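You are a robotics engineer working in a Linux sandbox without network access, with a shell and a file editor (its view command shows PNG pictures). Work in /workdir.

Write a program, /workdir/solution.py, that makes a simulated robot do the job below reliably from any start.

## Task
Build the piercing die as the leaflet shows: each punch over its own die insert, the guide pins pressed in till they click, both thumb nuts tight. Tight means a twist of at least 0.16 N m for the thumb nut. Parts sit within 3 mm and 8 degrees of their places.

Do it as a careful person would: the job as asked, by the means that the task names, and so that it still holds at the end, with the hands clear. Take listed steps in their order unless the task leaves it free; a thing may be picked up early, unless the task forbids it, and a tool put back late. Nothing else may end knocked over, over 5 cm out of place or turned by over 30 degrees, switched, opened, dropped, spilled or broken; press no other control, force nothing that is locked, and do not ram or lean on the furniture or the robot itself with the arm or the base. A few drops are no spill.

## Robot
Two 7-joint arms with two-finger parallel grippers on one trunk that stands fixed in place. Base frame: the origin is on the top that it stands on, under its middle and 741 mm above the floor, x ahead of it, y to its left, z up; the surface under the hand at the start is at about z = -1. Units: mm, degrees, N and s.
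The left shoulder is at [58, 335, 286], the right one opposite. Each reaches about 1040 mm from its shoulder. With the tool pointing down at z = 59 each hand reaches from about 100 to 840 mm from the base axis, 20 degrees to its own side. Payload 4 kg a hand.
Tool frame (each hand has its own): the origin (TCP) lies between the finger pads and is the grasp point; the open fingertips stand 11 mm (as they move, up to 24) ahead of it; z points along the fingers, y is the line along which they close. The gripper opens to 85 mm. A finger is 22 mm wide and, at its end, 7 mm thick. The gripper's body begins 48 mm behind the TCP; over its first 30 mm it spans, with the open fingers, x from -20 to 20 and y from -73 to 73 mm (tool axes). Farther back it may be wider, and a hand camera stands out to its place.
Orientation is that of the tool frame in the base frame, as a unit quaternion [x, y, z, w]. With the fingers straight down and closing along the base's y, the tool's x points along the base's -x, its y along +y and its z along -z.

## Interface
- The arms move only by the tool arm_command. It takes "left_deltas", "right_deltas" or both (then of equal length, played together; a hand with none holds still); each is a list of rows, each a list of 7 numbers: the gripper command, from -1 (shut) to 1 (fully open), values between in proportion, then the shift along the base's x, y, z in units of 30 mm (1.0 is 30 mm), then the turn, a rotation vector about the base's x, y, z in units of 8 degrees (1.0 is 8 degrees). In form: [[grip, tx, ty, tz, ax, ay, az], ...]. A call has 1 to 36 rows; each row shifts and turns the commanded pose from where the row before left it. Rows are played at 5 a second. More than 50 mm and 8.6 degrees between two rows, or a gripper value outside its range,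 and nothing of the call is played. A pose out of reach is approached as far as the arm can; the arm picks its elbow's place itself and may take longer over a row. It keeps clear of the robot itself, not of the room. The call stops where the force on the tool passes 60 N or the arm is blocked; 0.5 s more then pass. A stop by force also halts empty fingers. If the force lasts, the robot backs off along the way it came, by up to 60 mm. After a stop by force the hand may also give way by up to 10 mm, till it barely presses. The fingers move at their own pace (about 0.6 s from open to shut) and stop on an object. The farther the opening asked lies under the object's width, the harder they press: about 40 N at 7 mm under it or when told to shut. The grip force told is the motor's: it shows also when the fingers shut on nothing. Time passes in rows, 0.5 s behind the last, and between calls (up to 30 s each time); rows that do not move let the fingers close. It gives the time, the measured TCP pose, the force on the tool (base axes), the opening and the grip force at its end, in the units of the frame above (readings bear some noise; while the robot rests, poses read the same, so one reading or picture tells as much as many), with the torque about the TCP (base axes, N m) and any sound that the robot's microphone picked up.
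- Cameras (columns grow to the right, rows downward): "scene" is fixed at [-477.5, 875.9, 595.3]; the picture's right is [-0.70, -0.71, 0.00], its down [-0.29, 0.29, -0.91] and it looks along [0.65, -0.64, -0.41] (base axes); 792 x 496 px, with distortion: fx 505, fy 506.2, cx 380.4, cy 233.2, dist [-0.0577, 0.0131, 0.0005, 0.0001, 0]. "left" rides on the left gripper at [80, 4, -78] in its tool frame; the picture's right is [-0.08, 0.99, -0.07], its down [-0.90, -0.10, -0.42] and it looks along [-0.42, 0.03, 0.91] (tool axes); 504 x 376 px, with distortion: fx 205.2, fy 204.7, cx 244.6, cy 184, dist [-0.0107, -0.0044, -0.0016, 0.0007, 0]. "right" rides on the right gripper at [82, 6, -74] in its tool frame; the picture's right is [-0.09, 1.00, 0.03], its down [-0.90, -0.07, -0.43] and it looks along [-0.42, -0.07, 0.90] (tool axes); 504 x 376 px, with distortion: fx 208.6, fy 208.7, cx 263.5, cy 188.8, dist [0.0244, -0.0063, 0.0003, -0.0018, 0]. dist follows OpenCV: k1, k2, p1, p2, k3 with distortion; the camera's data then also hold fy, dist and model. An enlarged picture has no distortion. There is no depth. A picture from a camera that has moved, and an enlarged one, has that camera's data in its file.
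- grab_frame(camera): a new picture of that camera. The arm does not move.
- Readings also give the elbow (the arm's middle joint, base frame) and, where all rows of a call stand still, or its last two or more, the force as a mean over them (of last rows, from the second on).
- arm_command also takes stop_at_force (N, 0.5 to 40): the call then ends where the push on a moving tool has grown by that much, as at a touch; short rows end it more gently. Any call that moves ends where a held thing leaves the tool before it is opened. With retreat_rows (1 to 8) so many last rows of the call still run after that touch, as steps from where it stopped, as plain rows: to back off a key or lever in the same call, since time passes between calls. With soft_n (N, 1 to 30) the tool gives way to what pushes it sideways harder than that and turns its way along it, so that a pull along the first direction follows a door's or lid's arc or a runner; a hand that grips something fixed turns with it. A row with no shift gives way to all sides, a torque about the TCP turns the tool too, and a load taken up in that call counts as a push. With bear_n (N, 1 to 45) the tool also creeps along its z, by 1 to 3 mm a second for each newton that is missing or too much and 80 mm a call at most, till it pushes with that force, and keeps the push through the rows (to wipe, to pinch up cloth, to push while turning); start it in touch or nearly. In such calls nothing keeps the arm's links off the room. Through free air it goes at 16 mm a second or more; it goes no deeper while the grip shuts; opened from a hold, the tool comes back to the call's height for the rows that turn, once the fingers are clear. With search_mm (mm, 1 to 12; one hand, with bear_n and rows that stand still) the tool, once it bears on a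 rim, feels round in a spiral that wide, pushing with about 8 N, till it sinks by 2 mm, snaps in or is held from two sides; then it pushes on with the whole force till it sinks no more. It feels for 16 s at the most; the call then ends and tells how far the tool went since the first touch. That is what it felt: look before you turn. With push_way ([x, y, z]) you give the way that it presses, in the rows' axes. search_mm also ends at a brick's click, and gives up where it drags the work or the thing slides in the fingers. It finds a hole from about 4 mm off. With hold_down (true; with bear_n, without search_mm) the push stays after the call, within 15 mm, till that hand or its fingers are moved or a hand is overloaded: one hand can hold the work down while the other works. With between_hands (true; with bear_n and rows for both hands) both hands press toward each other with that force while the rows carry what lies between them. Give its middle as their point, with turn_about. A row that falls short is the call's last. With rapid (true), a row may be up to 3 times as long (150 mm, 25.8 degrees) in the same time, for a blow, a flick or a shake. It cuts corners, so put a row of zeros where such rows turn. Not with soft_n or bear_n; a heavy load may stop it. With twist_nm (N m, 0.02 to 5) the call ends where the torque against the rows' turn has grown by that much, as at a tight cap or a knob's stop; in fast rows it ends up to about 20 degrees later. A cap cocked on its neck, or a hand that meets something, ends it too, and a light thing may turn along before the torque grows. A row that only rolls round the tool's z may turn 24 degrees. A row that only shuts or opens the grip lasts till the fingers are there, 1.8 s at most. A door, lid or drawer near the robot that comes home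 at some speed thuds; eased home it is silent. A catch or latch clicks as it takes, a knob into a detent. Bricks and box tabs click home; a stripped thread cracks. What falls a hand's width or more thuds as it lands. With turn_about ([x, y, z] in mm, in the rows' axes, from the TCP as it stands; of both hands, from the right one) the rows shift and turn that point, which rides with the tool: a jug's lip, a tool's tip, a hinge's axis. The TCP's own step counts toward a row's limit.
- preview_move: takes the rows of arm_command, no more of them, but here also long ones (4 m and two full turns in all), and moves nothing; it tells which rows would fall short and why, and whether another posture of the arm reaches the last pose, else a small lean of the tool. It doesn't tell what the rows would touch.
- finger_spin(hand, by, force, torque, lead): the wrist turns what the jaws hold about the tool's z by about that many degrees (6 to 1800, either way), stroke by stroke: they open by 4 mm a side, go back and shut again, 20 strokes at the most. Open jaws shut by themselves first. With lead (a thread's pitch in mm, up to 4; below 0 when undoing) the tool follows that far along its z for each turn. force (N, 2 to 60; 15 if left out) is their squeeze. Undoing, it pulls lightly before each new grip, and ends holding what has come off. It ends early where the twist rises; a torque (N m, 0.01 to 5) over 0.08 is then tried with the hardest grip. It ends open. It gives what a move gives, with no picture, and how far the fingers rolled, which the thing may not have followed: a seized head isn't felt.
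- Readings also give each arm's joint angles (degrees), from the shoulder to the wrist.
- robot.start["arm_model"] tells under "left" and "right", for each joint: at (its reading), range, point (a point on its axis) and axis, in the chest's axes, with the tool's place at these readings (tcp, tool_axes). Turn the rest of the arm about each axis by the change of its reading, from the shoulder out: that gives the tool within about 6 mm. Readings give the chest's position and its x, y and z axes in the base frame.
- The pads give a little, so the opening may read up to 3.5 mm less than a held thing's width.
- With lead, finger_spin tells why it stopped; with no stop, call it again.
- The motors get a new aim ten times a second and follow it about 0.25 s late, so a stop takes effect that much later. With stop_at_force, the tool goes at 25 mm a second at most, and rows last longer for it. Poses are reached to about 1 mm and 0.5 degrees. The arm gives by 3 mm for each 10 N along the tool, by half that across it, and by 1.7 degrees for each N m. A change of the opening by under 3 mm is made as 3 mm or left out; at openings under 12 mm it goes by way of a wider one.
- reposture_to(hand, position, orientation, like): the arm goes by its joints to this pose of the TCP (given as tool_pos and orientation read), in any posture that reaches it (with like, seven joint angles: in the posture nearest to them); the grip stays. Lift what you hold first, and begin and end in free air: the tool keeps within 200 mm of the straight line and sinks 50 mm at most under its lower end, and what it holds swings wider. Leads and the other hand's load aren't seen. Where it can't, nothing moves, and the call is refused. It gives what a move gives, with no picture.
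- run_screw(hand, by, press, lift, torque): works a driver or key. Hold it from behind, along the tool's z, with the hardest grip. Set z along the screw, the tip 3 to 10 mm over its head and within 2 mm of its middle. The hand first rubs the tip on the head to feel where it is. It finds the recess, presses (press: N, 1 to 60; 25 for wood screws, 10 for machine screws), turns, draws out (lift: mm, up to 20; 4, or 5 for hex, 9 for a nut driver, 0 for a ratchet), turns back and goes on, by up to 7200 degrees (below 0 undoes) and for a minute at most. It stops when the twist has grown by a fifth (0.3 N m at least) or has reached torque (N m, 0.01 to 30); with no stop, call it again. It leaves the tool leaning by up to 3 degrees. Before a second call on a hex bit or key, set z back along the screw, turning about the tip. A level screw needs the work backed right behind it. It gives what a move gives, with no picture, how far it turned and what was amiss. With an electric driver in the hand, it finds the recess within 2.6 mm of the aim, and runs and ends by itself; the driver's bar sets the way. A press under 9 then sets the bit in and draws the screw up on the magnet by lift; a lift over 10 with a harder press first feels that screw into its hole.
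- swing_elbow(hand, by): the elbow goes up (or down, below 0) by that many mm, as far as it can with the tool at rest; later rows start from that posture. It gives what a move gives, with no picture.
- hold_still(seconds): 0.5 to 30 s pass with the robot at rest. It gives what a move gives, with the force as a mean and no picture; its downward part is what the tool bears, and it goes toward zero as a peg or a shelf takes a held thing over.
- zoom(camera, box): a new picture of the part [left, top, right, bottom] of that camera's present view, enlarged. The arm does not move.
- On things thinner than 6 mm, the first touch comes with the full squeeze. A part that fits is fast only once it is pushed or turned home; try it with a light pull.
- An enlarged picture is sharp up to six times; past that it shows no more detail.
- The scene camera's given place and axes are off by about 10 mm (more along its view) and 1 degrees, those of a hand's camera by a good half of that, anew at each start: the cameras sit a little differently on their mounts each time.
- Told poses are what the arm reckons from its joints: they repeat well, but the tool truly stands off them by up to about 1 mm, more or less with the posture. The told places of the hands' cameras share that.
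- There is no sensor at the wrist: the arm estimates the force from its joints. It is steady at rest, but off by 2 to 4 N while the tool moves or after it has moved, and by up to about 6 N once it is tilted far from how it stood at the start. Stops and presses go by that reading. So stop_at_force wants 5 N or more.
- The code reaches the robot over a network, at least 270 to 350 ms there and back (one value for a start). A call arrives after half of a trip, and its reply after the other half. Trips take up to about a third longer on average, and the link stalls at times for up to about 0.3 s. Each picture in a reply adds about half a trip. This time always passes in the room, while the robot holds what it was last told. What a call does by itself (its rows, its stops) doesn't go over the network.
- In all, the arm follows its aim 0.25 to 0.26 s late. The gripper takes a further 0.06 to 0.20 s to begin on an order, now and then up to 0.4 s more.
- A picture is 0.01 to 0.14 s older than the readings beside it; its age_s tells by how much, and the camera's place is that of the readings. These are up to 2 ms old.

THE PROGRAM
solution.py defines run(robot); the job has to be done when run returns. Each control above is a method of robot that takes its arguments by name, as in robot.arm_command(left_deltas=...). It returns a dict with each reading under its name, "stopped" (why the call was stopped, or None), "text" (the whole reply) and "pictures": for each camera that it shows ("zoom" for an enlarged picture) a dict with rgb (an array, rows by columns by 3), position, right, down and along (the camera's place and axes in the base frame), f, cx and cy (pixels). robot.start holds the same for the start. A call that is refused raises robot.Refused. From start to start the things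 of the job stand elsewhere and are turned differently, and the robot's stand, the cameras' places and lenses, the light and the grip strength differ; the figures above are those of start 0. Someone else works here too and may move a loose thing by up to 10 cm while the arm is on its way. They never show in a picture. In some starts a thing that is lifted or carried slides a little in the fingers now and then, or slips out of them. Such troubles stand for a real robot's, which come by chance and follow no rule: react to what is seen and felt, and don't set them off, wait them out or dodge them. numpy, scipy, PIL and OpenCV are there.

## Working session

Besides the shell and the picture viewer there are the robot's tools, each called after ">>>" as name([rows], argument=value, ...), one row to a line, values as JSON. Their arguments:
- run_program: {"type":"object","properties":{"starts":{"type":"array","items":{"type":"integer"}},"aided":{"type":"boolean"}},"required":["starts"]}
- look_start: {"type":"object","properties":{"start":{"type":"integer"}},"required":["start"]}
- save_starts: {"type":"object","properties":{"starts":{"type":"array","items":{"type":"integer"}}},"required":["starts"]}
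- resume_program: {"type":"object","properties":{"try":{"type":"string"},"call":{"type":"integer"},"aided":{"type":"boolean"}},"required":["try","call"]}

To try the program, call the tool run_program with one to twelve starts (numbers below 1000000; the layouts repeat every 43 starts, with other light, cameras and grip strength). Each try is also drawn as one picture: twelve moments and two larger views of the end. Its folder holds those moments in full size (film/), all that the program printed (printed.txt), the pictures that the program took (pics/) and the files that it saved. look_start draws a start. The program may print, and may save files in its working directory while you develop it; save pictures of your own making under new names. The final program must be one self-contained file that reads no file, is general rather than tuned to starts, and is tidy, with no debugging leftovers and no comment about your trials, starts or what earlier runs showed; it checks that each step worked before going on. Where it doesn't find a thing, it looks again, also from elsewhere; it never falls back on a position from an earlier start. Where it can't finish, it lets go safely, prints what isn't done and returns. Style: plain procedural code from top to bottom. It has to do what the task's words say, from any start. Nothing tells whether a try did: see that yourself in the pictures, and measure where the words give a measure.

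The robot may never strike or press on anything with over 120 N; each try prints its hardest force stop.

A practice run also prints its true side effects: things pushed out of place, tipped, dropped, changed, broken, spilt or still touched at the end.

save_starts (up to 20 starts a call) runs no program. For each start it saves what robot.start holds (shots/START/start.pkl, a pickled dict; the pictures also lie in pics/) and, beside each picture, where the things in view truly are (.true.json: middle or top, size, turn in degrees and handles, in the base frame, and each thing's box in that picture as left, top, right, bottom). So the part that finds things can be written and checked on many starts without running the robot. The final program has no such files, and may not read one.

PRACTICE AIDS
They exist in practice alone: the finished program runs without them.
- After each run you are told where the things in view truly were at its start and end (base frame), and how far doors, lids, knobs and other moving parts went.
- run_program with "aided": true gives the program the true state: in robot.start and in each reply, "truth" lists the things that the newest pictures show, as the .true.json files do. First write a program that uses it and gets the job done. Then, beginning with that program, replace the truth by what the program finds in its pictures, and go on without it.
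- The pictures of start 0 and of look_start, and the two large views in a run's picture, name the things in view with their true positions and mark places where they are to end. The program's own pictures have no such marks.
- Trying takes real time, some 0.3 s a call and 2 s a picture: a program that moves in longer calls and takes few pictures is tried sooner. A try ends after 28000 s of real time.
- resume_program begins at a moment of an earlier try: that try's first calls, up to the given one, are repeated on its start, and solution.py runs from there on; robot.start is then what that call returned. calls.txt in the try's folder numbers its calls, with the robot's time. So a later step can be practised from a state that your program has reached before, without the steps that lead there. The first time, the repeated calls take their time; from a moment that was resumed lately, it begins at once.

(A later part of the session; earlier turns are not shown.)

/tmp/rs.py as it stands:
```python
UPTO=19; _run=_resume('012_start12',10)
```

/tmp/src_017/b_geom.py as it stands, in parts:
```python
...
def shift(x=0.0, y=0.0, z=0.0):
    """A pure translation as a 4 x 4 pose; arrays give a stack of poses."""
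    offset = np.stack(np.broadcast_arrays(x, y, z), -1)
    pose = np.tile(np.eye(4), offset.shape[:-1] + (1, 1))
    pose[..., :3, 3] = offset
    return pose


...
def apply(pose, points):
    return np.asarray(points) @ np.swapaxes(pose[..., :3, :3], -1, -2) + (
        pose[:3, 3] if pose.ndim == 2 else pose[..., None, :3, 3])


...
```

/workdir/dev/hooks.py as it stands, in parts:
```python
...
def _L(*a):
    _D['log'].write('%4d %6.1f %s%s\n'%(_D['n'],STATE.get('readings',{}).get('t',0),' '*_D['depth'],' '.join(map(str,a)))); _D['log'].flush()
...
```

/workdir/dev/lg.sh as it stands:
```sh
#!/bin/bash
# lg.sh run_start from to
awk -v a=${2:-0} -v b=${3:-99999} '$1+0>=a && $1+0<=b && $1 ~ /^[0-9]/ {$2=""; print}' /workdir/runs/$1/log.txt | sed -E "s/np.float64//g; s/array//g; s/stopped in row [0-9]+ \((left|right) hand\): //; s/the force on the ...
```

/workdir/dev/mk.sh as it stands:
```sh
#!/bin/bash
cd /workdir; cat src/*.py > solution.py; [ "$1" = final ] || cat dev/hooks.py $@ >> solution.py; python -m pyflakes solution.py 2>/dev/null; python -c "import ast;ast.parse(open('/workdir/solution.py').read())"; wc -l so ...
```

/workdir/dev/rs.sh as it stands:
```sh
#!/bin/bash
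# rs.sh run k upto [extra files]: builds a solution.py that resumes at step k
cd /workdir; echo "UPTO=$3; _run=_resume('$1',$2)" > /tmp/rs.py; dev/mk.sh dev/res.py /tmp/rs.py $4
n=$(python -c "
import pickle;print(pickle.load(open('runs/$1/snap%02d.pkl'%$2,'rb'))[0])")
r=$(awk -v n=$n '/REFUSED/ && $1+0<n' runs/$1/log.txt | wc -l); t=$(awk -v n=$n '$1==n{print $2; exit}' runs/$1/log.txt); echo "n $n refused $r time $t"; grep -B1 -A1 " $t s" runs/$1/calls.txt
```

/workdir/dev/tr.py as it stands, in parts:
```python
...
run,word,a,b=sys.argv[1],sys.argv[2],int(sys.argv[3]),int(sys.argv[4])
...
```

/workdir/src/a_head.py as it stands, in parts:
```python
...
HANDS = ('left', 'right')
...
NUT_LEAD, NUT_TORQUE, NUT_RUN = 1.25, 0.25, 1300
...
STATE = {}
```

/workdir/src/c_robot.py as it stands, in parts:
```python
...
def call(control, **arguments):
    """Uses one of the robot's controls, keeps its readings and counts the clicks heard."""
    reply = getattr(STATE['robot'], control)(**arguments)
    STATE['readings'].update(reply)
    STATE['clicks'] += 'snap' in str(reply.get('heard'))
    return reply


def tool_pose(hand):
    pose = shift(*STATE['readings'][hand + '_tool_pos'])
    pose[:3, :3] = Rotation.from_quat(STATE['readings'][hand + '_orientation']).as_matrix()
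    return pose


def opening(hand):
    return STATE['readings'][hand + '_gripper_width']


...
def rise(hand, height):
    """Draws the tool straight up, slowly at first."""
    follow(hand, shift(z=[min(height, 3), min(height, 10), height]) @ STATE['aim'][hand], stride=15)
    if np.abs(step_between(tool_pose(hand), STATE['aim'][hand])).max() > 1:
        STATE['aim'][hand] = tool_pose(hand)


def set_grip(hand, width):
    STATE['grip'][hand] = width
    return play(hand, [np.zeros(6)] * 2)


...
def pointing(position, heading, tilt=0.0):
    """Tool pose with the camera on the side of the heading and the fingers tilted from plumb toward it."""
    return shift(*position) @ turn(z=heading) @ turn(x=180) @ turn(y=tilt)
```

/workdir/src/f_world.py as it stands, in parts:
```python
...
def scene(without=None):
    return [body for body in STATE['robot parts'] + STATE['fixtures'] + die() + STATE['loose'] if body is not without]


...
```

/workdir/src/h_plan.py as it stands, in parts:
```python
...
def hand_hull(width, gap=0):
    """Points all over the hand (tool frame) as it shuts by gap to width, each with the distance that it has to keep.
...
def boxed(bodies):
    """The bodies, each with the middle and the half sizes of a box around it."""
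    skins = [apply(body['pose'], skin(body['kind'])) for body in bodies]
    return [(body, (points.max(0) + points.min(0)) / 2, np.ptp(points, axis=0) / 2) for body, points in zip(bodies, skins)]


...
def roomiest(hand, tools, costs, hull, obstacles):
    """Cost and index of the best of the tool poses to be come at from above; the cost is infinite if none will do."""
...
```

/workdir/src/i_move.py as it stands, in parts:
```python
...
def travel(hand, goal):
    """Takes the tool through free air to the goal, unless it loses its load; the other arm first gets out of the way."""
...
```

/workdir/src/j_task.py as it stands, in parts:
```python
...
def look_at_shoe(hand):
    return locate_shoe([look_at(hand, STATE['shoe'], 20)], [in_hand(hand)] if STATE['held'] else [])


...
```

```bash
cd /workdir; cat dev/res.py; cat dev/tr.py; cat dev/ed.py; cat dev/lib.py; ls runs/018_start9 | head -50; dev/lg.sh 018_start9 0 99999 | tail -40 | cut -c1-330
```

```text
# resume from a snapshot
def _resume(run_name,k):
    def f(robot):
        cv2.setNumThreads(1)
        n,S=_pk.load(open(f'/workdir/runs/{run_name}/snap{k:02d}.pkl','rb')); STATE.update(clicks=0); STATE.update(S); STATE['robot']=robot; STATE['readings'].update(robot.start); _D['n']=n
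        for step in STEPS[k:UPTO]: do_step(step)
    return f
exec(open('/workdir/dev/rp.py').read())
run,word,a,b=sys.argv[1],sys.argv[2],int(sys.argv[3]),int(sys.argv[4])
R=rec(run); seen={}
for n,(c,r) in enumerate(R[1:],1):
    if r and r.get('truth') and a<=n<=b:
        for t in r['truth']:
            if word in t['name']:
                k=(t['name'],tuple(np.round(np.array(t['centre'])/2)),t.get('tilt'))
                if k not in seen: seen[k]=n; print(n,t['name'],t['centre'],t.get('tilt'))
import re
def sub(p,a,b,n=1):
    p='/workdir/src/'+p; s=open(p).read(); assert a in s,(p,a); open(p,'w').write(s.replace(a,b) if n==0 else s.replace(a,b,n))
def fn(p,name,new):
    """replace a top-level function"""
    p='/workdir/src/'+p; s=open(p).read(); m=re.search(r'^def '+name+r'\(.*?(?=^\S|\Z)(?<!\A)',s,re.S|re.M)
    a=s.index('def '+name+'('); m=re.search(r'\n\n\n(?=\S)|\n*\Z',s[a:]); open(p,'w').write(s[:a]+new.strip('\n')+s[a+m.start():])
import glob,pickle,time,sys,os
for _f in sorted(glob.glob('/workdir/src/*.py')): exec(compile(open(_f).read(),_f,'exec'))
sys.path.insert(0,"/workdir/dev"); from mont import mont
np.set_printoptions(precision=2,suppress=True,linewidth=170)
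cv2.setNumThreads(1)
S5=[0, 1, 2, 3, 7, 9, 11, 12, 14, 15, 18, 19]
CAL=pickle.load(open('/workdir/dev/cal3.pkl','rb'))
C5=pickle.load(open('/workdir/dev/c5.pkl','rb'))
def st_tool(s,h):
    T=shift(*s[h+'_tool_pos']); T[:3,:3]=Rotation.from_quat(s[h+'_orientation']).as_matrix(); return T
def load5(s,cal=True):
    L=pickle.load(open(f'/workdir/runs/005_start{s}/log.pkl','rb')); STATE['cameras']={}
    for h in HANDS:
        e=[e for e in L if e['tag']==h+' grip 8'][0]
        told=np.linalg.inv(st_tool(e['state'],h))@camera_pose(e['pic']); c=CAL[s,h][0][6:]*cal
        STATE['cameras'][h]=dict(told=told,mount=told@shift(*c[:3])@turn(*-c[3:6]),scale=1+c[6]/100)
    if cal: STATE['cameras']={h:dict(C5[s,h]) for h in HANDS}
    STATE['table']=CAL[s,'left'][1][2]-22
    return L
def ev(e): return make_view(e['hand'],e['pic'],e['state'][e['hand']+'_gripper_width'])
def survey5(s):
    L=load5(s)
    return [stitch([ev(e) for e in L if e['tag']==f'{h} survey {k}']) for h in HANDS for k in range(6)]
def drawn(view,bodies,col=(0,255,0),sp=3,others=()):
    im=(view['image'][...,:3]*(0.5+0.5*(view['image'][...,3:]>0))).astype(np.uint8)
    for b in bodies:
        for p in project(view,outline(b,view['pose'][:3,3],sp,[o for o in others if o is not b])[0]):
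            if np.all(np.abs(p)<5000): cv2.circle(im,tuple(np.int32(p*16)),8,col,-1,cv2.LINE_AA,4)
    return im
def crop(view,im,X,r=40,sc=3):
    u=project(view,X); return cv2.resize(cv2.getRectSubPix(im,(2*r,2*r),(float(u[0]),float(u[1]))),None,fx=sc,fy=sc,interpolation=cv2.INTER_CUBIC)
def yaw_of(T): return np.degrees(np.arctan2(T[1,0],T[0,0]))
calls.txt
film
film.png
log.txt
pics
printed.txt
rec.pkl
snap00.pkl
snap01.pkl
snap02.pkl
snap03.pkl
snap04.pkl
snap05.pkl
snap06.pkl
snap07.pkl
snap08.pkl
snap09.pkl
snap10.pkl
snap11.pkl
snap12.pkl
snap13.pkl
snap14.pkl
snap15.pkl
snap16.pkl
snap17.pkl
snap18.pkl
solution.py
start.pkl
811 > fit_part <thumb nut [220.0 -79.9 -1.7 t0.4 h15.2] m0.84/150> (thumb nut (78 0 86.3) 89) fn
817 recheck (v817) -> True <thumb nut [220.4 -78.8 1.5 h15.2] m0.63/177>
819 . arm {saf8} [220.9 -78.8 20.0] F [0.0 -2.2 0.7] w 41.5
820 recheck (v817 v820) -> True <thumb nut [220.2 -79.0 0.8 t0.3 h60.0] m0.64/354>
823 < pick_up -> <plan left c2.4 w29 gap12 grip[0.0 -0.0 19.4 t180.0 h-0.0] target[455.1 58.6 98.7 h60.2]>
824 . arm {} [220.2 -78.1 144.0] F [-1.2 -0.2 0.3] w 0.0 the held thing left the tool
824 travel left [455.2 58.7 152.7 t179.9 h60.2] -> False
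824 < line_up -> False
824 > put_down left ([220.4 -78.8 1.5 h60.2])
826 < put_down -> None
826 < fit_part -> False
826 > seek
851 locate_shoe (v829 v837 v845) -> True <shoe [377.7 58.1 12.4 h0.3] m0.90/1330>
851 find_parts (v829 v837 v845) (thumb nut) (40.1 -298.3) (400.1 141.7) -> () missing []
851 < seek -> None cpu2
851 > fit_part <thumb nut [270.0 -83.7 -2.7 h-0.9] m0.58/558> (thumb nut (78 0 86.3) 89) fn
856 recheck (v856) -> True <thumb nut [270.9 -82.3 -2.6 h-0.9] m0.58/177>
858 . arm {saf8} [271.0 -82.5 16.8] F [0.8 -1.2 0.9] w 41.1
859 recheck (v856 v859) -> True <thumb nut [270.9 -82.3 -2.6 h59.1] m0.55/354>
862 < pick_up -> <plan left c1.8 w29 gap12 grip[0.0 -0.0 19.4 t180.0 h-0.0] target[455.7 58.6 98.7 h60.1]>
866 check_grip left -> True <thumb nut [0.2 0.2 19.8 t179.8 h-0.0] m0.45/123>
867 shoe v867 True <shoe [376.7 57.2 12.1 h0.5] m0.64/897>
869 check_grip left -> True <thumb nut [0.3 -0.0 19.8 t179.8 h-0.0] m0.42/121>
870 shoe v870 True <shoe [376.6 57.0 12.4 h0.6] m0.64/850>
871 > screw_on left (thumb nut (78 0 86.3) 89)
872 . arm {saf6} [455.0 58.6 126.7] F [0.0 -0.5 1.6] w 28.9 TOUCH
873 . arm {saf6} [455.1 58.6 126.6] F [1.3 0.9 1.6] w 28.9 TOUCH
874 . fin {'by': 1800 'torque': 0.25} [454.2 57.2 124.6] F [-1.9 -1.2 -0.5] w 43.5 fingers rolled: 1020.0 strokes: 6
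875 . fin {'by': 1800 'torque': 0.25} [455.0 58.4 123.2] F [-0.3 -1.2 0.1] w 43.5 fingers rolled: 900.0 strokes: 6
876 . fin {'by': 1800 'torque': 0.25} [454.6 58.2 122.2] F [-0.8 -0.2 1.1] w 43.5 fingers rolled: 476.0 strokes: 5 stopped: the twist at the wrist rose to the torque aske
876 spin left 1 -> (the twist at the wrist rose to the torque asked for 2396.0)
877 shoe v877 True <shoe [377.2 57.6 12.3 h0.4] m0.93/254>
878 seen_in_place (thumb nut (78 0 86.3) 89) 10 -> <thumb nut [78.0 -0.0 88.5 t0.1 h-0.0] m0.46/177> TRUE
878 < screw_on -> True
880 < fit_part -> True
884 shoe v884 True <shoe [377.6 57.7 12.3 h0.3] m0.59/621>
906 TORQUE m0 -0.25 0.7:-0.08 1.3:-0.13 1.9:-0.18 2.5:-0.06 3.3:0.07 3.8:0.13 4.5:0.21 5.0:0.37 7.9:0.33 11.0:0.47
911 shoe v911 True <shoe [376.7 58.0 12.4 h0.3] m0.73/596>
945 TORQUE m0 0.02 0.4:0.36 0.8:0.34 1.7:0.33 2.4:0.35 2.9:0.29 3.6:0.25 4.6:0.16 4.9:0.15 8.1:0.13 11.2:0.12 14.2:-0.04 17.5:-0.14 20.6:-0.25 23.7:-0.46 26.6:-0.30 29.3:
947 END cpu 95 MB 209 built 19
```

```bash
cd /workdir; cat > dev/tq.py <<'EOF'

def _nuts():
    out={}
    for c in ('scene',STATE['busy']):
        r=call('grab_frame',camera=c)
        for t in r.get('truth') or []:
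            if 'nut' in t['name'] or 'backing' in t['name']: out[t['name']]={k:v for k,v in t.items() if k in('centre','yaw','tilt','foot_top_z')}
    return out
def _torque_test():
    for k,x in enumerate((-78,78)):
        top=apply(STATE['shoe']['pose'],(x,0,86.3+21))
        tools=np.array([pointing(top,h) for h in range(0,360,15)])
        (cost,i),hand=min((roomiest(h,tools,np.zeros(24),hand_hull(29,12),boxed(scene())[:3]),h) for h in HANDS)
        T=np.linalg.inv(STATE['shoe']['pose'])@tools[i]
        travel(hand,shift(z=42)@tools[i]); set_grip(hand,45); look_at_shoe(hand); travel(hand,STATE['shoe']['pose']@T)
        _L('NUTS',_nuts())
        for tq in ((0.16,0.2,0.25,0.3,0.4,0.5,0.7,1.0,1.5),(0.4,0.4,0.4,0.6,0.6))[k]:
            r=call('finger_spin',hand=hand,by=200,lead=NUT_LEAD,torque=tq); STATE['aim'][hand], STATE['grip'][hand] = tool_pose(hand), opening(hand)
            _L('NUTS',tq,r.get('fingers rolled'),r['stopped'],r.get('heard'),_nuts())
        set_grip(hand,45); rise(hand,42)
_run0=_run
def _run(robot):
    _run0(robot)
    if len(STATE['built'])==19: _torque_test()
EOF
dev/rs.sh 018_start9 18 19 dev/tq.py
```

```text
1882 solution.py
n 790 refused 0 time 1541.4
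789 1539.5 s arm_command
790 1541.4 s arm_command
791 1550.9 s reposture_to
```

>>> resume_program(try="018_start9", call=790, aided=true)

```text
start 9: the program ran to its end; ended at 1900 s after 96 calls; force stops 0; side effects: none; picture: runs/019_start9/film.png
truly, at the start (base frame, mm): die shoe middle [377.0, 58.0, 46.0], turned 0.0 degrees; small round die insert middle [326.0, 365.0, 14.0], turned 43.0 degrees; small round piercing punch middle [251.0, 380.0, 29.0], turned -166.0 degrees; square die insert middle [303.0, 433.0, 14.0], turned 140.0 degrees; square piercing punch middle [383.0, 308.0, 29.0], turned 136.0 degrees; large round die insert middle [405.0, 183.0, 2.0], turned 71.0 degrees; large round piercing punch middle [317.0, 192.0, 17.0], turned 140.0 degrees; pillar spacer middle [228.0, 446.0, -1.0], turned -117.0 degrees; urethane spring middle [451.0, 293.0, 15.0], turned 1.0 degrees; pillar spacer middle [176.0, 270.0, -1.0], turned 7.0 degrees; urethane spring middle [356.0, 422.0, 15.0], turned -128.0 degrees; pillar collar middle [211.0, -218.0, -3.0], turned 71.0 degrees; stripper plate middle [428.0, -364.0, 15.0], turned -97.0 degrees; punch holder plate middle [335.0, -360.0, 16.0], turned 82.0 degrees; backing plate middle [260.0, -391.0, 15.0], turned -91.0 degrees; guide pin middle [433.0, 424.0, 10.0], turned -106.0 degrees
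truly, at the end (base frame, mm): die shoe middle [377.0, 58.0, 46.0], turned 0.0 degrees; small round die insert middle [338.0, 58.0, 12.0], turned 19.0 degrees; small round piercing punch middle [339.0, 58.0, 57.0], turned -167.0 degrees; square die insert middle [377.0, 58.0, 12.0], turned 90.0 degrees; square piercing punch middle [377.0, 58.0, 57.0], turned -180.0 degrees; large round die insert middle [418.0, 59.0, 12.0], turned 161.0 degrees; large round piercing punch middle [417.0, 59.0, 57.0], turned -115.0 degrees; pillar spacer middle [456.0, 59.0, 20.0], turned -65.0 degrees; urethane spring middle [300.0, 58.0, 49.0], turned -7.0 degrees; pillar spacer middle [299.0, 58.0, 21.0], turned 12.0 degrees; urethane spring middle [456.0, 58.0, 49.0], turned -131.0 degrees; stripper plate middle [377.0, 59.0, 32.0], turned 0.0 degrees; punch holder plate middle [378.0, 58.0, 66.0], turned 1.0 degrees; backing plate middle [377.0, 58.0, 88.0], turned 1.0 degrees; guide pin middle [416.0, 16.0, 16.0], turned -102.0 degrees; thumb nut middle [455.0, 59.0, 99.0], turned -3.0 degrees
ts
    r=call('grab_frame',camera=c)
  File "solution.py", line 1840, in call
    if ex or opt: _L(' .',control[:3],opt,r[h+'_tool_pos'],'F',r[h+'_ft_force'],'M',r[h+'_ft_torque'][2],'w',r[h+'_gripper_width'],*ex)
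                                          ~^^^^^^^^^^^^^^^
KeyError: 'right_tool_pos'
```

```bash
cd /workdir; sed -i "s/r=call('grab_frame',camera=c)/r=STATE['robot'].grab_frame(camera=c)/" dev/tq.py; dev/rs.sh 018_start9 18 19 dev/tq.py
```

```text
1882 solution.py
n 790 refused 0 time 1541.4
789 1539.5 s arm_command
790 1541.4 s arm_command
791 1550.9 s reposture_to
```

>>> resume_program(try="018_start9", call=790, aided=true)

```text
start 9: the program ran to its end; ended at 2097 s after 110 calls; force stops 0; side effects: none; picture: runs/020_start9/film.png
truly, at the start (base frame, mm): die shoe middle [377.0, 58.0, 46.0], turned 0.0 degrees; small round die insert middle [326.0, 365.0, 14.0], turned 43.0 degrees; small round piercing punch middle [251.0, 380.0, 29.0], turned -166.0 degrees; square die insert middle [303.0, 433.0, 14.0], turned 140.0 degrees; square piercing punch middle [383.0, 308.0, 29.0], turned 136.0 degrees; large round die insert middle [405.0, 183.0, 2.0], turned 71.0 degrees; large round piercing punch middle [317.0, 192.0, 17.0], turned 140.0 degrees; pillar spacer middle [228.0, 446.0, -1.0], turned -117.0 degrees; urethane spring middle [451.0, 293.0, 15.0], turned 1.0 degrees; pillar spacer middle [176.0, 270.0, -1.0], turned 7.0 degrees; urethane spring middle [356.0, 422.0, 15.0], turned -128.0 degrees; pillar collar middle [211.0, -218.0, -3.0], turned 71.0 degrees; stripper plate middle [428.0, -364.0, 15.0], turned -97.0 degrees; punch holder plate middle [335.0, -360.0, 16.0], turned 82.0 degrees; backing plate middle [260.0, -391.0, 15.0], turned -91.0 degrees; guide pin middle [433.0, 424.0, 10.0], turned -106.0 degrees
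truly, at the end (base frame, mm): die shoe middle [377.0, 58.0, 46.0], turned 0.0 degrees; urethane spring middle [300.0, 58.0, 49.0], turned -7.0 degrees; urethane spring middle [456.0, 58.0, 49.0], turned -131.0 degrees; stripper plate middle [377.0, 59.0, 33.0], turned 0.0 degrees; punch holder plate middle [377.0, 58.0, 67.0], turned 0.0 degrees; backing plate middle [377.0, 58.0, 88.0], turned 1.0 degrees; guide pin middle [416.0, 16.0, 16.0], turned -102.0 degrees; thumb nut middle [455.0, 59.0, 100.0], turned 1.0 degrees; guide pin middle [338.0, 16.0, 16.0], turned 110.0 degrees; thumb nut middle [299.0, 58.0, 100.0], turned 14.0 degrees; piercing die leaflet middle [613.0, -38.0, 123.0], turned -96.0 degrees; orange t-shirt middle [309.0, 670.0, 32.0], its own corners (two of the hem, then the upper outer ends) [[199.0, 680.0, -2.0], [327.0, 680.0, -8.0], [203.0, 576.0, 1.0], [238.0, 745.0, -8.0]], the middle of its top edge [425.0, 638.0, -4.0], 13% lying open; die parts board middle [402.0, 338.0, 12.0], turned -100.0 degrees
```

```bash
cd /workdir; grep -E "NUTS|\. fin" runs/020_start9/log.txt | sed -E "s/'centre'//g; s/'foot_top_z'/ft/g; s/'//g; s/backing plate: \{[^}]*\}//" | cut -c1-330
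```

```text
 835 1692.0      . fin {by: 1800, torque: 0.25} [454.9, 57.7, 127.7] F [-1.3, -0.9, 1.8] M 0.05 w 44.9 fingers rolled: 1020.0 strokes: 6
 836 1763.9      . fin {by: 1800, torque: 0.25} [455.2, 58.2, 126.0] F [-0.5, -2.0, 2.1] M 0.03 w 43.5 fingers rolled: 900.0 strokes: 6
 837 1800.6      . fin {by: 1800, torque: 0.25} [455.5, 58.1, 125.3] F [-1.1, -0.6, 0.1] M 0.03 w 43.2 fingers rolled: 219.0 strokes: 4 stopped: the twist at the wrist rose to the torque asked for
 846 1819.9 NUTS {, thumb nut: {: [299.0, 58.0, 100.0], yaw: 19.0, tilt: 0, ft: [93.0, 107.0]}}
 847 1832.8  . fin {by: 200, torque: 0.16} [298.8, 57.1, 119.8] F [1.7, 1.9, -0.2] M -0.09 w 43.5 fingers rolled: 2.0 strokes: 2 stopped: the twist at the wrist rose to the torque asked for
 847 1832.8 NUTS 0.16 2.0 the twist at the wrist rose to the torque asked for None {, thumb nut: {: [299.0, 58.0, 100.0], yaw: 18.0, tilt: 0, ft: [93.0, 107.0]}}
 848 1845.8  . fin {by: 200, torque: 0.2} [298.6, 57.0, 119.7] F [0.5, -0.9, -1.7] M -0.11 w 43.5 fingers rolled: 0.0 strokes: 2 stopped: the twist at the wrist rose to the torque asked for
 848 1845.8 NUTS 0.2 0.0 the twist at the wrist rose to the torque asked for None {, thumb nut: {: [299.0, 58.0, 100.0], yaw: 17.0, tilt: 0, ft: [93.0, 107.0]}}
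 849 1858.8  . fin {by: 200, torque: 0.25} [298.5, 56.9, 119.5] F [0.0, 0.0, -0.8] M -0.29 w 42.8 fingers rolled: 2.0 strokes: 2 stopped: the twist at the wrist rose to the torque asked for
 849 1858.8 NUTS 0.25 2.0 the twist at the wrist rose to the torque asked for None {, thumb nut: {: [299.0, 58.0, 100.0], yaw: 15.0, tilt: 0, ft: [93.0, 107.0]}}
 850 1871.3  . fin {by: 200, torque: 0.3} [298.3, 56.7, 119.4] F [1.7, 0.0, -0.2] M -0.34 w 42.8 fingers rolled: 1.0 strokes: 2 stopped: the twist at the wrist rose to the torque asked for
 850 1871.3 NUTS 0.3 1.0 the twist at the wrist rose to the torque asked for None {, thumb nut: {: [299.0, 58.0, 100.0], yaw: 14.0, tilt: 0, ft: [93.0, 107.0]}}
 851 1884.2  . fin {by: 200, torque: 0.4} [298.3, 56.6, 119.2] F [0.9, 0.0, -0.1] M -0.15 w 42.8 fingers rolled: 1.0 strokes: 2 stopped: the twist at the wrist rose to the torque asked for
 851 1884.2 NUTS 0.4 1.0 the twist at the wrist rose to the torque asked for None {, thumb nut: {: [299.0, 58.0, 100.0], yaw: 14.0, tilt: 0, ft: [93.0, 107.0]}}
 852 1896.8  . fin {by: 200, torque: 0.5} [298.1, 56.4, 119.0] F [1.8, -0.2, 1.4] M -0.14 w 43.2 fingers rolled: 1.0 strokes: 2 stopped: the twist at the wrist rose to the torque asked for
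 852 1896.8 NUTS 0.5 1.0 the twist at the wrist rose to the torque asked for None {, thumb nut: {: [299.0, 58.0, 100.0], yaw: 14.0, tilt: 0, ft: [93.0, 107.0]}}
 853 1912.1  . fin {by: 200, torque: 0.7} [299.1, 57.6, 118.7] F [1.4, -0.2, 0.2] M -0.36 w 43.5 fingers rolled: 200.0 strokes: 2
 853 1912.1 NUTS 0.7 200.0 None None {, thumb nut: {: [299.0, 58.0, 100.0], yaw: 14.0, tilt: 0, ft: [93.0, 107.0]}}
 854 1942.7  . fin {by: 200, torque: 1.0} [299.0, 57.6, 118.5] F [0.7, -0.2, -0.5] M -0.21 w 44.5 fingers rolled: 200.0 strokes: 3
 854 1942.7 NUTS 1.0 200.0 None None {, thumb nut: {: [299.0, 58.0, 100.0], yaw: 14.0, tilt: 0, ft: [93.0, 107.0]}}
 855 1963.6  . fin {by: 200, torque: 1.5} [298.9, 58.0, 118.9] F [1.9, -0.9, -0.6] M -0.04 w 44.5 fingers rolled: 200.0 strokes: 3
 855 1963.6 NUTS 1.5 200.0 None None {, thumb nut: {: [299.0, 58.0, 100.0], yaw: 14.0, tilt: 0, ft: [93.0, 107.0]}}
 861 1975.3 NUTS {, thumb nut: {: [299.0, 58.0, 100.0], yaw: 14.0, tilt: 0, ft: [93.0, 107.0]}}
 862 1988.4  . fin {by: 200, torque: 0.4} [454.6, 58.1, 119.8] F [2.5, 0.0, 0.8] M -0.03 w 43.5 fingers rolled: 2.0 strokes: 2 stopped: the twist at the wrist rose to the torque asked for
 862 1988.4 NUTS 0.4 2.0 the twist at the wrist rose to the torque asked for None {, thumb nut: {: [299.0, 58.0, 100.0], yaw: 14.0, tilt: 0, ft: [93.0, 107.0]}}
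 863 2001.3  . fin {by: 200, torque: 0.4} [454.3, 57.9, 119.7] F [1.2, -1.2, -0.7] M -0.26 w 42.8 fingers rolled: 1.0 strokes: 2 stopped: the twist at the wrist rose to the torque asked for
 863 2001.3 NUTS 0.4 1.0 the twist at the wrist rose to the torque asked for None {, thumb nut: {: [299.0, 58.0, 100.0], yaw: 14.0, tilt: 0, ft: [93.0, 107.0]}}
 864 2014.1  . fin {by: 200, torque: 0.4} [454.2, 57.9, 119.6] F [-0.1, 0.7, -1.1] M -0.12 w 42.8 fingers rolled: 1.0 strokes: 2 stopped: the twist at the wrist rose to the torque asked for
 864 2014.1 NUTS 0.4 1.0 the twist at the wrist rose to the torque asked for None {, thumb nut: {: [299.0, 58.0, 100.0], yaw: 14.0, tilt: 0, ft: [93.0, 107.0]}}
 865 2038.0  . fin {by: 200, torque: 0.6} [455.2, 58.6, 119.1] F [0.6, -0.9, -0.7] M -0.14 w 43.9 fingers rolled: 200.0 strokes: 3
 865 2038.0 NUTS 0.6 200.0 None None {, thumb nut: {: [299.0, 58.0, 100.0], yaw: 14.0, tilt: 0, ft: [93.0, 107.0]}}
 866 2091.9  . fin {by: 200, torque: 0.6} [454.4, 58.5, 116.6] F [1.6, -0.8, -1.5] M -0.07 w 44.5 fingers rolled: 167.0 strokes: 7 stopped: the twist at the wrist rose to the torque asked for
 866 2091.9 NUTS 0.6 167.0 the twist at the wrist rose to the torque asked for None {, thumb nut: {: [299.0, 58.0, 100.0], yaw: 14.0, tilt: 0, ft: [93.0, 107.0]}}
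```

```bash
cd /workdir; python dev/tr.py 018_start7 collar 0 9999 | head -30; ls shots | tr '\n' ' '; python - <<'EOF'
import pickle,glob,numpy as np
for f in sorted(glob.glob('/workdir/dev/world*.pkl')):
    W=pickle.load(open(f,'rb'))
    print(f[-12:], [(b['kind'],b['pose'][:2,3].round().tolist()) for b in W['loose'] if b['pose'][0,3]<170], [(b['kind'],round(b['pose'][2,2],1)) for b in W['loose'] if b['pose'][2,2]<0.9])
EOF
```

```text
1 pillar collar [244.0, -36.0, 14.0] 0
1 pillar collar [90.0, -7.0, 2.0] 0
652 pillar collar [244.0, -36.0, 56.0] 0
653 pillar collar [244.0, -36.0, 156.0] 0
654 pillar collar [342.0, 178.0, 156.0] 1
655 pillar collar [341.0, 178.0, 137.0] 1
658 pillar collar [340.0, 178.0, 117.0] 1
659 pillar collar [340.0, 178.0, 118.0] 1
662 pillar collar [341.0, 177.0, 83.0] 0
672 pillar collar [64.0, 8.0, 2.0] 0
0 1 10 11 12 13 14 15 16 17 18 19 2 3 4 5 6 7 8 9 v/world0.pkl [('spacer', [106.0, 620.0]), ('thumb nut', [129.0, -1.0]), ('small punch', [116.0, 425.0]), ('collar', [85.0, -202.0]), ('collar', [74.0, -52.0])] [('guide pin', np.float64(-0.0)), ('guide pin', np.float64(-0.0))]
v/world1.pkl [('small punch', [152.0, 152.0])] [('spring', np.float64(-0.0)), ('spacer', np.float64(0.8)), ('guide pin', np.float64(-0.0)), ('guide pin', np.float64(-0.0))]
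world100.pkl [('spacer', [106.0, 620.0]), ('thumb nut', [130.0, -2.0]), ('small punch', [117.0, 424.0]), ('collar', [85.0, -203.0]), ('collar', [73.0, -52.0])] [('guide pin', np.float64(-0.0)), ('guide pin', np.float64(-0.0))]
world101.pkl [('small punch', [152.0, 151.0])] [('spring', np.float64(0.0)), ('spacer', np.float64(0.8)), ('guide pin', np.float64(-0.0)), ('guide pin', np.float64(-0.0))]
world103.pkl [('small insert', [142.0, 292.0]), ('thumb nut', [143.0, -429.0]), ('small punch', [128.0, 185.0]), ('collar', [94.0, -258.0])] [('spacer', np.float64(0.8)), ('guide pin', np.float64(-0.0)), ('guide pin', np.float64(-0.0))]
world107.pkl [('small insert', [108.0, 420.0]), ('spacer', [103.0, 562.0]), ('spacer', [154.0, 608.0]), ('small punch', [149.0, 656.0]), ('collar', [90.0, -8.0])] [('guide pin', np.float64(-0.0)), ('guide pin', np.float64(0.0))]
world109.pkl [('thumb nut', [154.0, -365.0]), ('collar', [76.0, -209.0])] [('guide pin', np.float64(-0.0)), ('guide pin', np.float64(-0.0))]
/world11.pkl [('small punch', [166.0, 302.0])] [('guide pin', np.float64(-0.0)), ('guide pin', np.float64(-0.0))]
world112.pkl [('thumb nut', [133.0, -520.0]), ('collar', [62.0, -417.0])] [('thumb nut', np.float64(0.7)), ('guide pin', np.float64(-0.0)), ('guide pin', np.float64(-0.5))]
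world115.pkl [('collar', [129.0, -476.0])] [('large punch', np.float64(0.1)), ('guide pin', np.float64(-0.0)), ('guide pin', np.float64(0.0))]
world118.pkl [('small insert', [156.0, 348.0]), ('spacer', [89.0, 420.0]), ('collar', [110.0, -163.0])] [('spacer', np.float64(-0.0)), ('guide pin', np.float64(-0.0)), ('guide pin', np.float64(-0.0))]
/world12.pkl [('thumb nut', [133.0, -519.0]), ('collar', [62.0, -416.0])] [('thumb nut', np.float64(0.7)), ('guide pin', np.float64(-0.4)), ('guide pin', np.float64(-0.0))]
/world14.pkl [('thumb nut', [106.0, -447.0]), ('collar', [154.0, -450.0]), ('collar', [49.0, -231.0])] [('spring', np.float64(0.0)), ('guide pin', np.float64(-0.0)), ('guide pin', np.float64(-0.0))]
/world15.pkl [('collar', [130.0, -475.0])] [('guide pin', np.float64(-0.0)), ('guide pin', np.float64(0.0)), ('large punch', np.float64(0.0))]
/world18.pkl [('small insert', [156.0, 349.0]), ('spacer', [89.0, 421.0]), ('collar', [110.0, -164.0])] [('spacer', np.float64(-0.0)), ('guide pin', np.float64(-0.0)), ('guide pin', np.float64(-0.0))]
/world19.pkl [('collar', [105.0, -248.0]), ('collar', [132.0, -7.0])] [('spring', np.float64(0.9)), ('guide pin', np.float64(0.0)), ('guide pin', np.float64(-0.0))]
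v/world2.pkl [('collar', [116.0, -202.0]), ('collar', [72.0, -53.0])] [('large punch', np.float64(0.1)), ('guide pin', np.float64(-0.0)), ('guide pin', np.float64(0.0))]
v/world3.pkl [('small insert', [142.0, 292.0]), ('thumb nut', [143.0, -429.0]), ('small punch', [128.0, 186.0]), ('collar', [94.0, -258.0])] [('spacer', np.float64(0.8)), ('guide pin', np.float64(-0.0)), ('guide pin', np.float64(0.0))]
v/world7.pkl [('small insert', [108.0, 420.0]), ('spacer', [103.0, 562.0]), ('spacer', [153.0, 608.0]), ('small punch', [149.0, 657.0]), ('collar', [90.0, -7.0])] [('guide pin', np.float64(0.0)), ('guide pin', np.float64(-0.0))]
v/world9.pkl [('thumb nut', [155.0, -365.0]), ('collar', [76.0, -210.0])] [('guide pin', np.float64(-0.0)), ('guide pin', np.float64(-0.0))]
```

```bash
cd /workdir; dev/lg.sh 018_start7 664 760 | head -30; cat dev/why.py; cat dev/fake.py
```

```text
665 shoe v665 True <shoe [271.6 142.6 17.0 h-152.9] m0.70/1134>
666 seen_in_place (collar (-78 0 65.2) 89) 1.6 -> <collar [-78.0 0.1 65.8 t0.3 h0.0] m0.85/184> TRUE [-0. 1. -0.] t0
666 < fit_part -> True
666 > do_step (collar (78 0 65.2) 89)
666 > set_aside <collar [90.0 -7.6 -0.2 t1.2 h0.1] m0.78/670> fn
666 access_to_spot <collar [90.0 -7.6 -0.2 t1.2 h0.1] m0.78/670> fn inf -> None cpu11
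666 < set_aside -> False cpu11
666 > shove <collar [90.0 -7.6 -0.2 t1.2 h0.1] m0.78/670>
666 plan_shove <collar [90.0 -7.6 -0.2 t1.2 h0.1] m0.78/670> -> (left [121.1 -25.5 23.1 t155.0 h150.0] [-30.3 17.5 0. ]) cpu4
671 . arm {saf8} [121.2 -26.0 22.7] F [-3.3 1.0 -1.1] w 0.0
672 . arm {saf8} [91.2 -7.1 22.9] F [-3.9 1.2 -1.9] w 0.0
674 < shove -> True cpu4
674 > seek
701 locate_shoe (v677 v685 v695) -> True <shoe [272.0 142.3 17.5 h-153.0] m0.85/2315>
701 find_parts (v677 v685 v695) (collar) (-30 -210.1) (239.7 229.9) -> ([69. 14.9 3.2] [69. 14.9 3.2]) missing ['collar']
from t10 import *
def why(part,n=5):
    kind=part['kind']; poses=alike(kind,part['pose'][None]).reshape(-1,4,4); obs=near(scene(part),place_of(part),150); R=[]
    for (c,w,gap,g),h in product(grips(kind),HANDS):
        T=poses@g; T=T[(T[:,2,2]<-.45)&(abs(T[:,2,1])<.2)]
        if not len(T) or gap>5: continue
        T=T[np.isfinite(strain(h,T)+strain(h,shift(z=90)@T))]
        if not len(T): continue
        H=hand_hull(w,gap); P=apply(T,H[:,:3]); P=np.concatenate([P,P+HOVER*UP],1); m=np.tile(H[:,3],2)
        D=np.array([P[...,2]-STATE['table']-m]+[distance_to(b,P)-m for b in obs]); bad=np.maximum(0,-D).sum((0,2)); i=bad.argmin(); k,j=np.unravel_index(D[:,i].argmin(),D[:,i].shape)
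        R.append((round(bad[i],1),h,round(c,1),w,round(angle_between(T[i,:3,2],-UP)),(['table']+[b['kind'] for b in obs])[k],tuple(H[j%len(H),:3].round()),j//len(H)))
    for r in sorted(R)[:n]: print(*r)
if __name__=='__main__':
  for s,X in ((0,(461,505,17)),(7,(90,-7,2))):
    STATE.update(pickle.load(open(f'world{s}.pkl','rb'))); p=near(STATE['loose'],np.array(X),3)[0]; print(p['pose'],STATE['table'],[(b['kind'],distance_to(b,apply(p['pose'],skin(p['kind']))[:]).min().round(1)) for b in near(scene(p),place_of(p),30)]); why(p)
    if s==0: print(np.linalg.inv(STATE['fixtures'][0]['pose'])@p['pose'])
"""dry run with a kinematic fake robot and blank pictures, to catch plain errors"""
exec(open('lib.py').read())
class R:
    class Refused(Exception): pass
    def __init__(s):
        s.start=pickle.load(open('/workdir/shots/0/start.pkl','rb')); s.T={h:st_tool(s.start,h) for h in HANDS}; s.w=dict.fromkeys(HANDS,85); s.t=0
    def rep(s,**k):
        r=dict(stopped=None,text='',t=s.t,**k)
        for h in HANDS: r.update({h+'_tool_pos':s.T[h][:3,3].round(1).tolist(),h+'_orientation':Rotation.from_matrix(s.T[h][:3,:3]).as_quat(),h+'_gripper_width':s.w[h],h+'_ft_force':[0,0,0],h+'_ft_torque':[0,0,0]})
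        return r
    def arm_command(s,**k):
        for h in HANDS:
            for r in k.get(h+'_deltas',[]):
                st=np.array(r[1:])*(30,30,30,8,8,8); assert np.linalg.norm(st[:3])<=50 and np.linalg.norm(st[3:])<=8.6; s.T[h]=nudged(s.T[h],st); s.w[h]=(r[0]+1)*42.5; s.t+=.2
        s.t+=.9; return s.rep()
    def reposture_to(s,hand,position,orientation,like):
        s.T[hand]=st_tool({'a_tool_pos':position,'a_orientation':orientation},'a'); s.t+=6; return s.rep()
    def finger_spin(s,**k): return dict(s.rep(),**{"stopped":"torque asked for","fingers rolled":2000,k["hand"]+"_gripper_width":37})
    def zoom(s,camera,box):
        P=s.T[camera]@STATE['cameras'][camera]['told']; s.t+=.6; assert 0<=box[0]<box[2]<=504 and 0<=box[1]<box[3]<=376
        return s.rep(pictures=dict(zoom=dict(rgb=np.random.randint(100,104,(376,504,3),np.uint8),position=P[:3,3],right=P[:3,0],down=P[:3,1],along=P[:3,2],f=205,cx=250,cy=188)))
exec(open('hooks.py').read()); os.chdir('/tmp')
W=pickle.load(open('/workdir/dev/world0.pkl','rb'))
def explore():
    STATE.update({k:W[k] for k in ('table','shoe','fixtures','clutter')}); print(calibrate('left')); STATE.update({k:W[k] for k in ('table','shoe','fixtures','clutter')})
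    for h in HANDS: STATE['cameras'][h].update(W['cameras'][h])
    print([(v['hand'][0],place_of(v).round(),round(heading_of(v['tool']))) for v in survey()]); STATE['loose']=W['loose']
_fit=fit
def fit(b,*a,**k): _fit(b,*a,**k); return dict(b,match=.8,length=999)
def holding(h): return bool(STATE['held'])
run(R())
```

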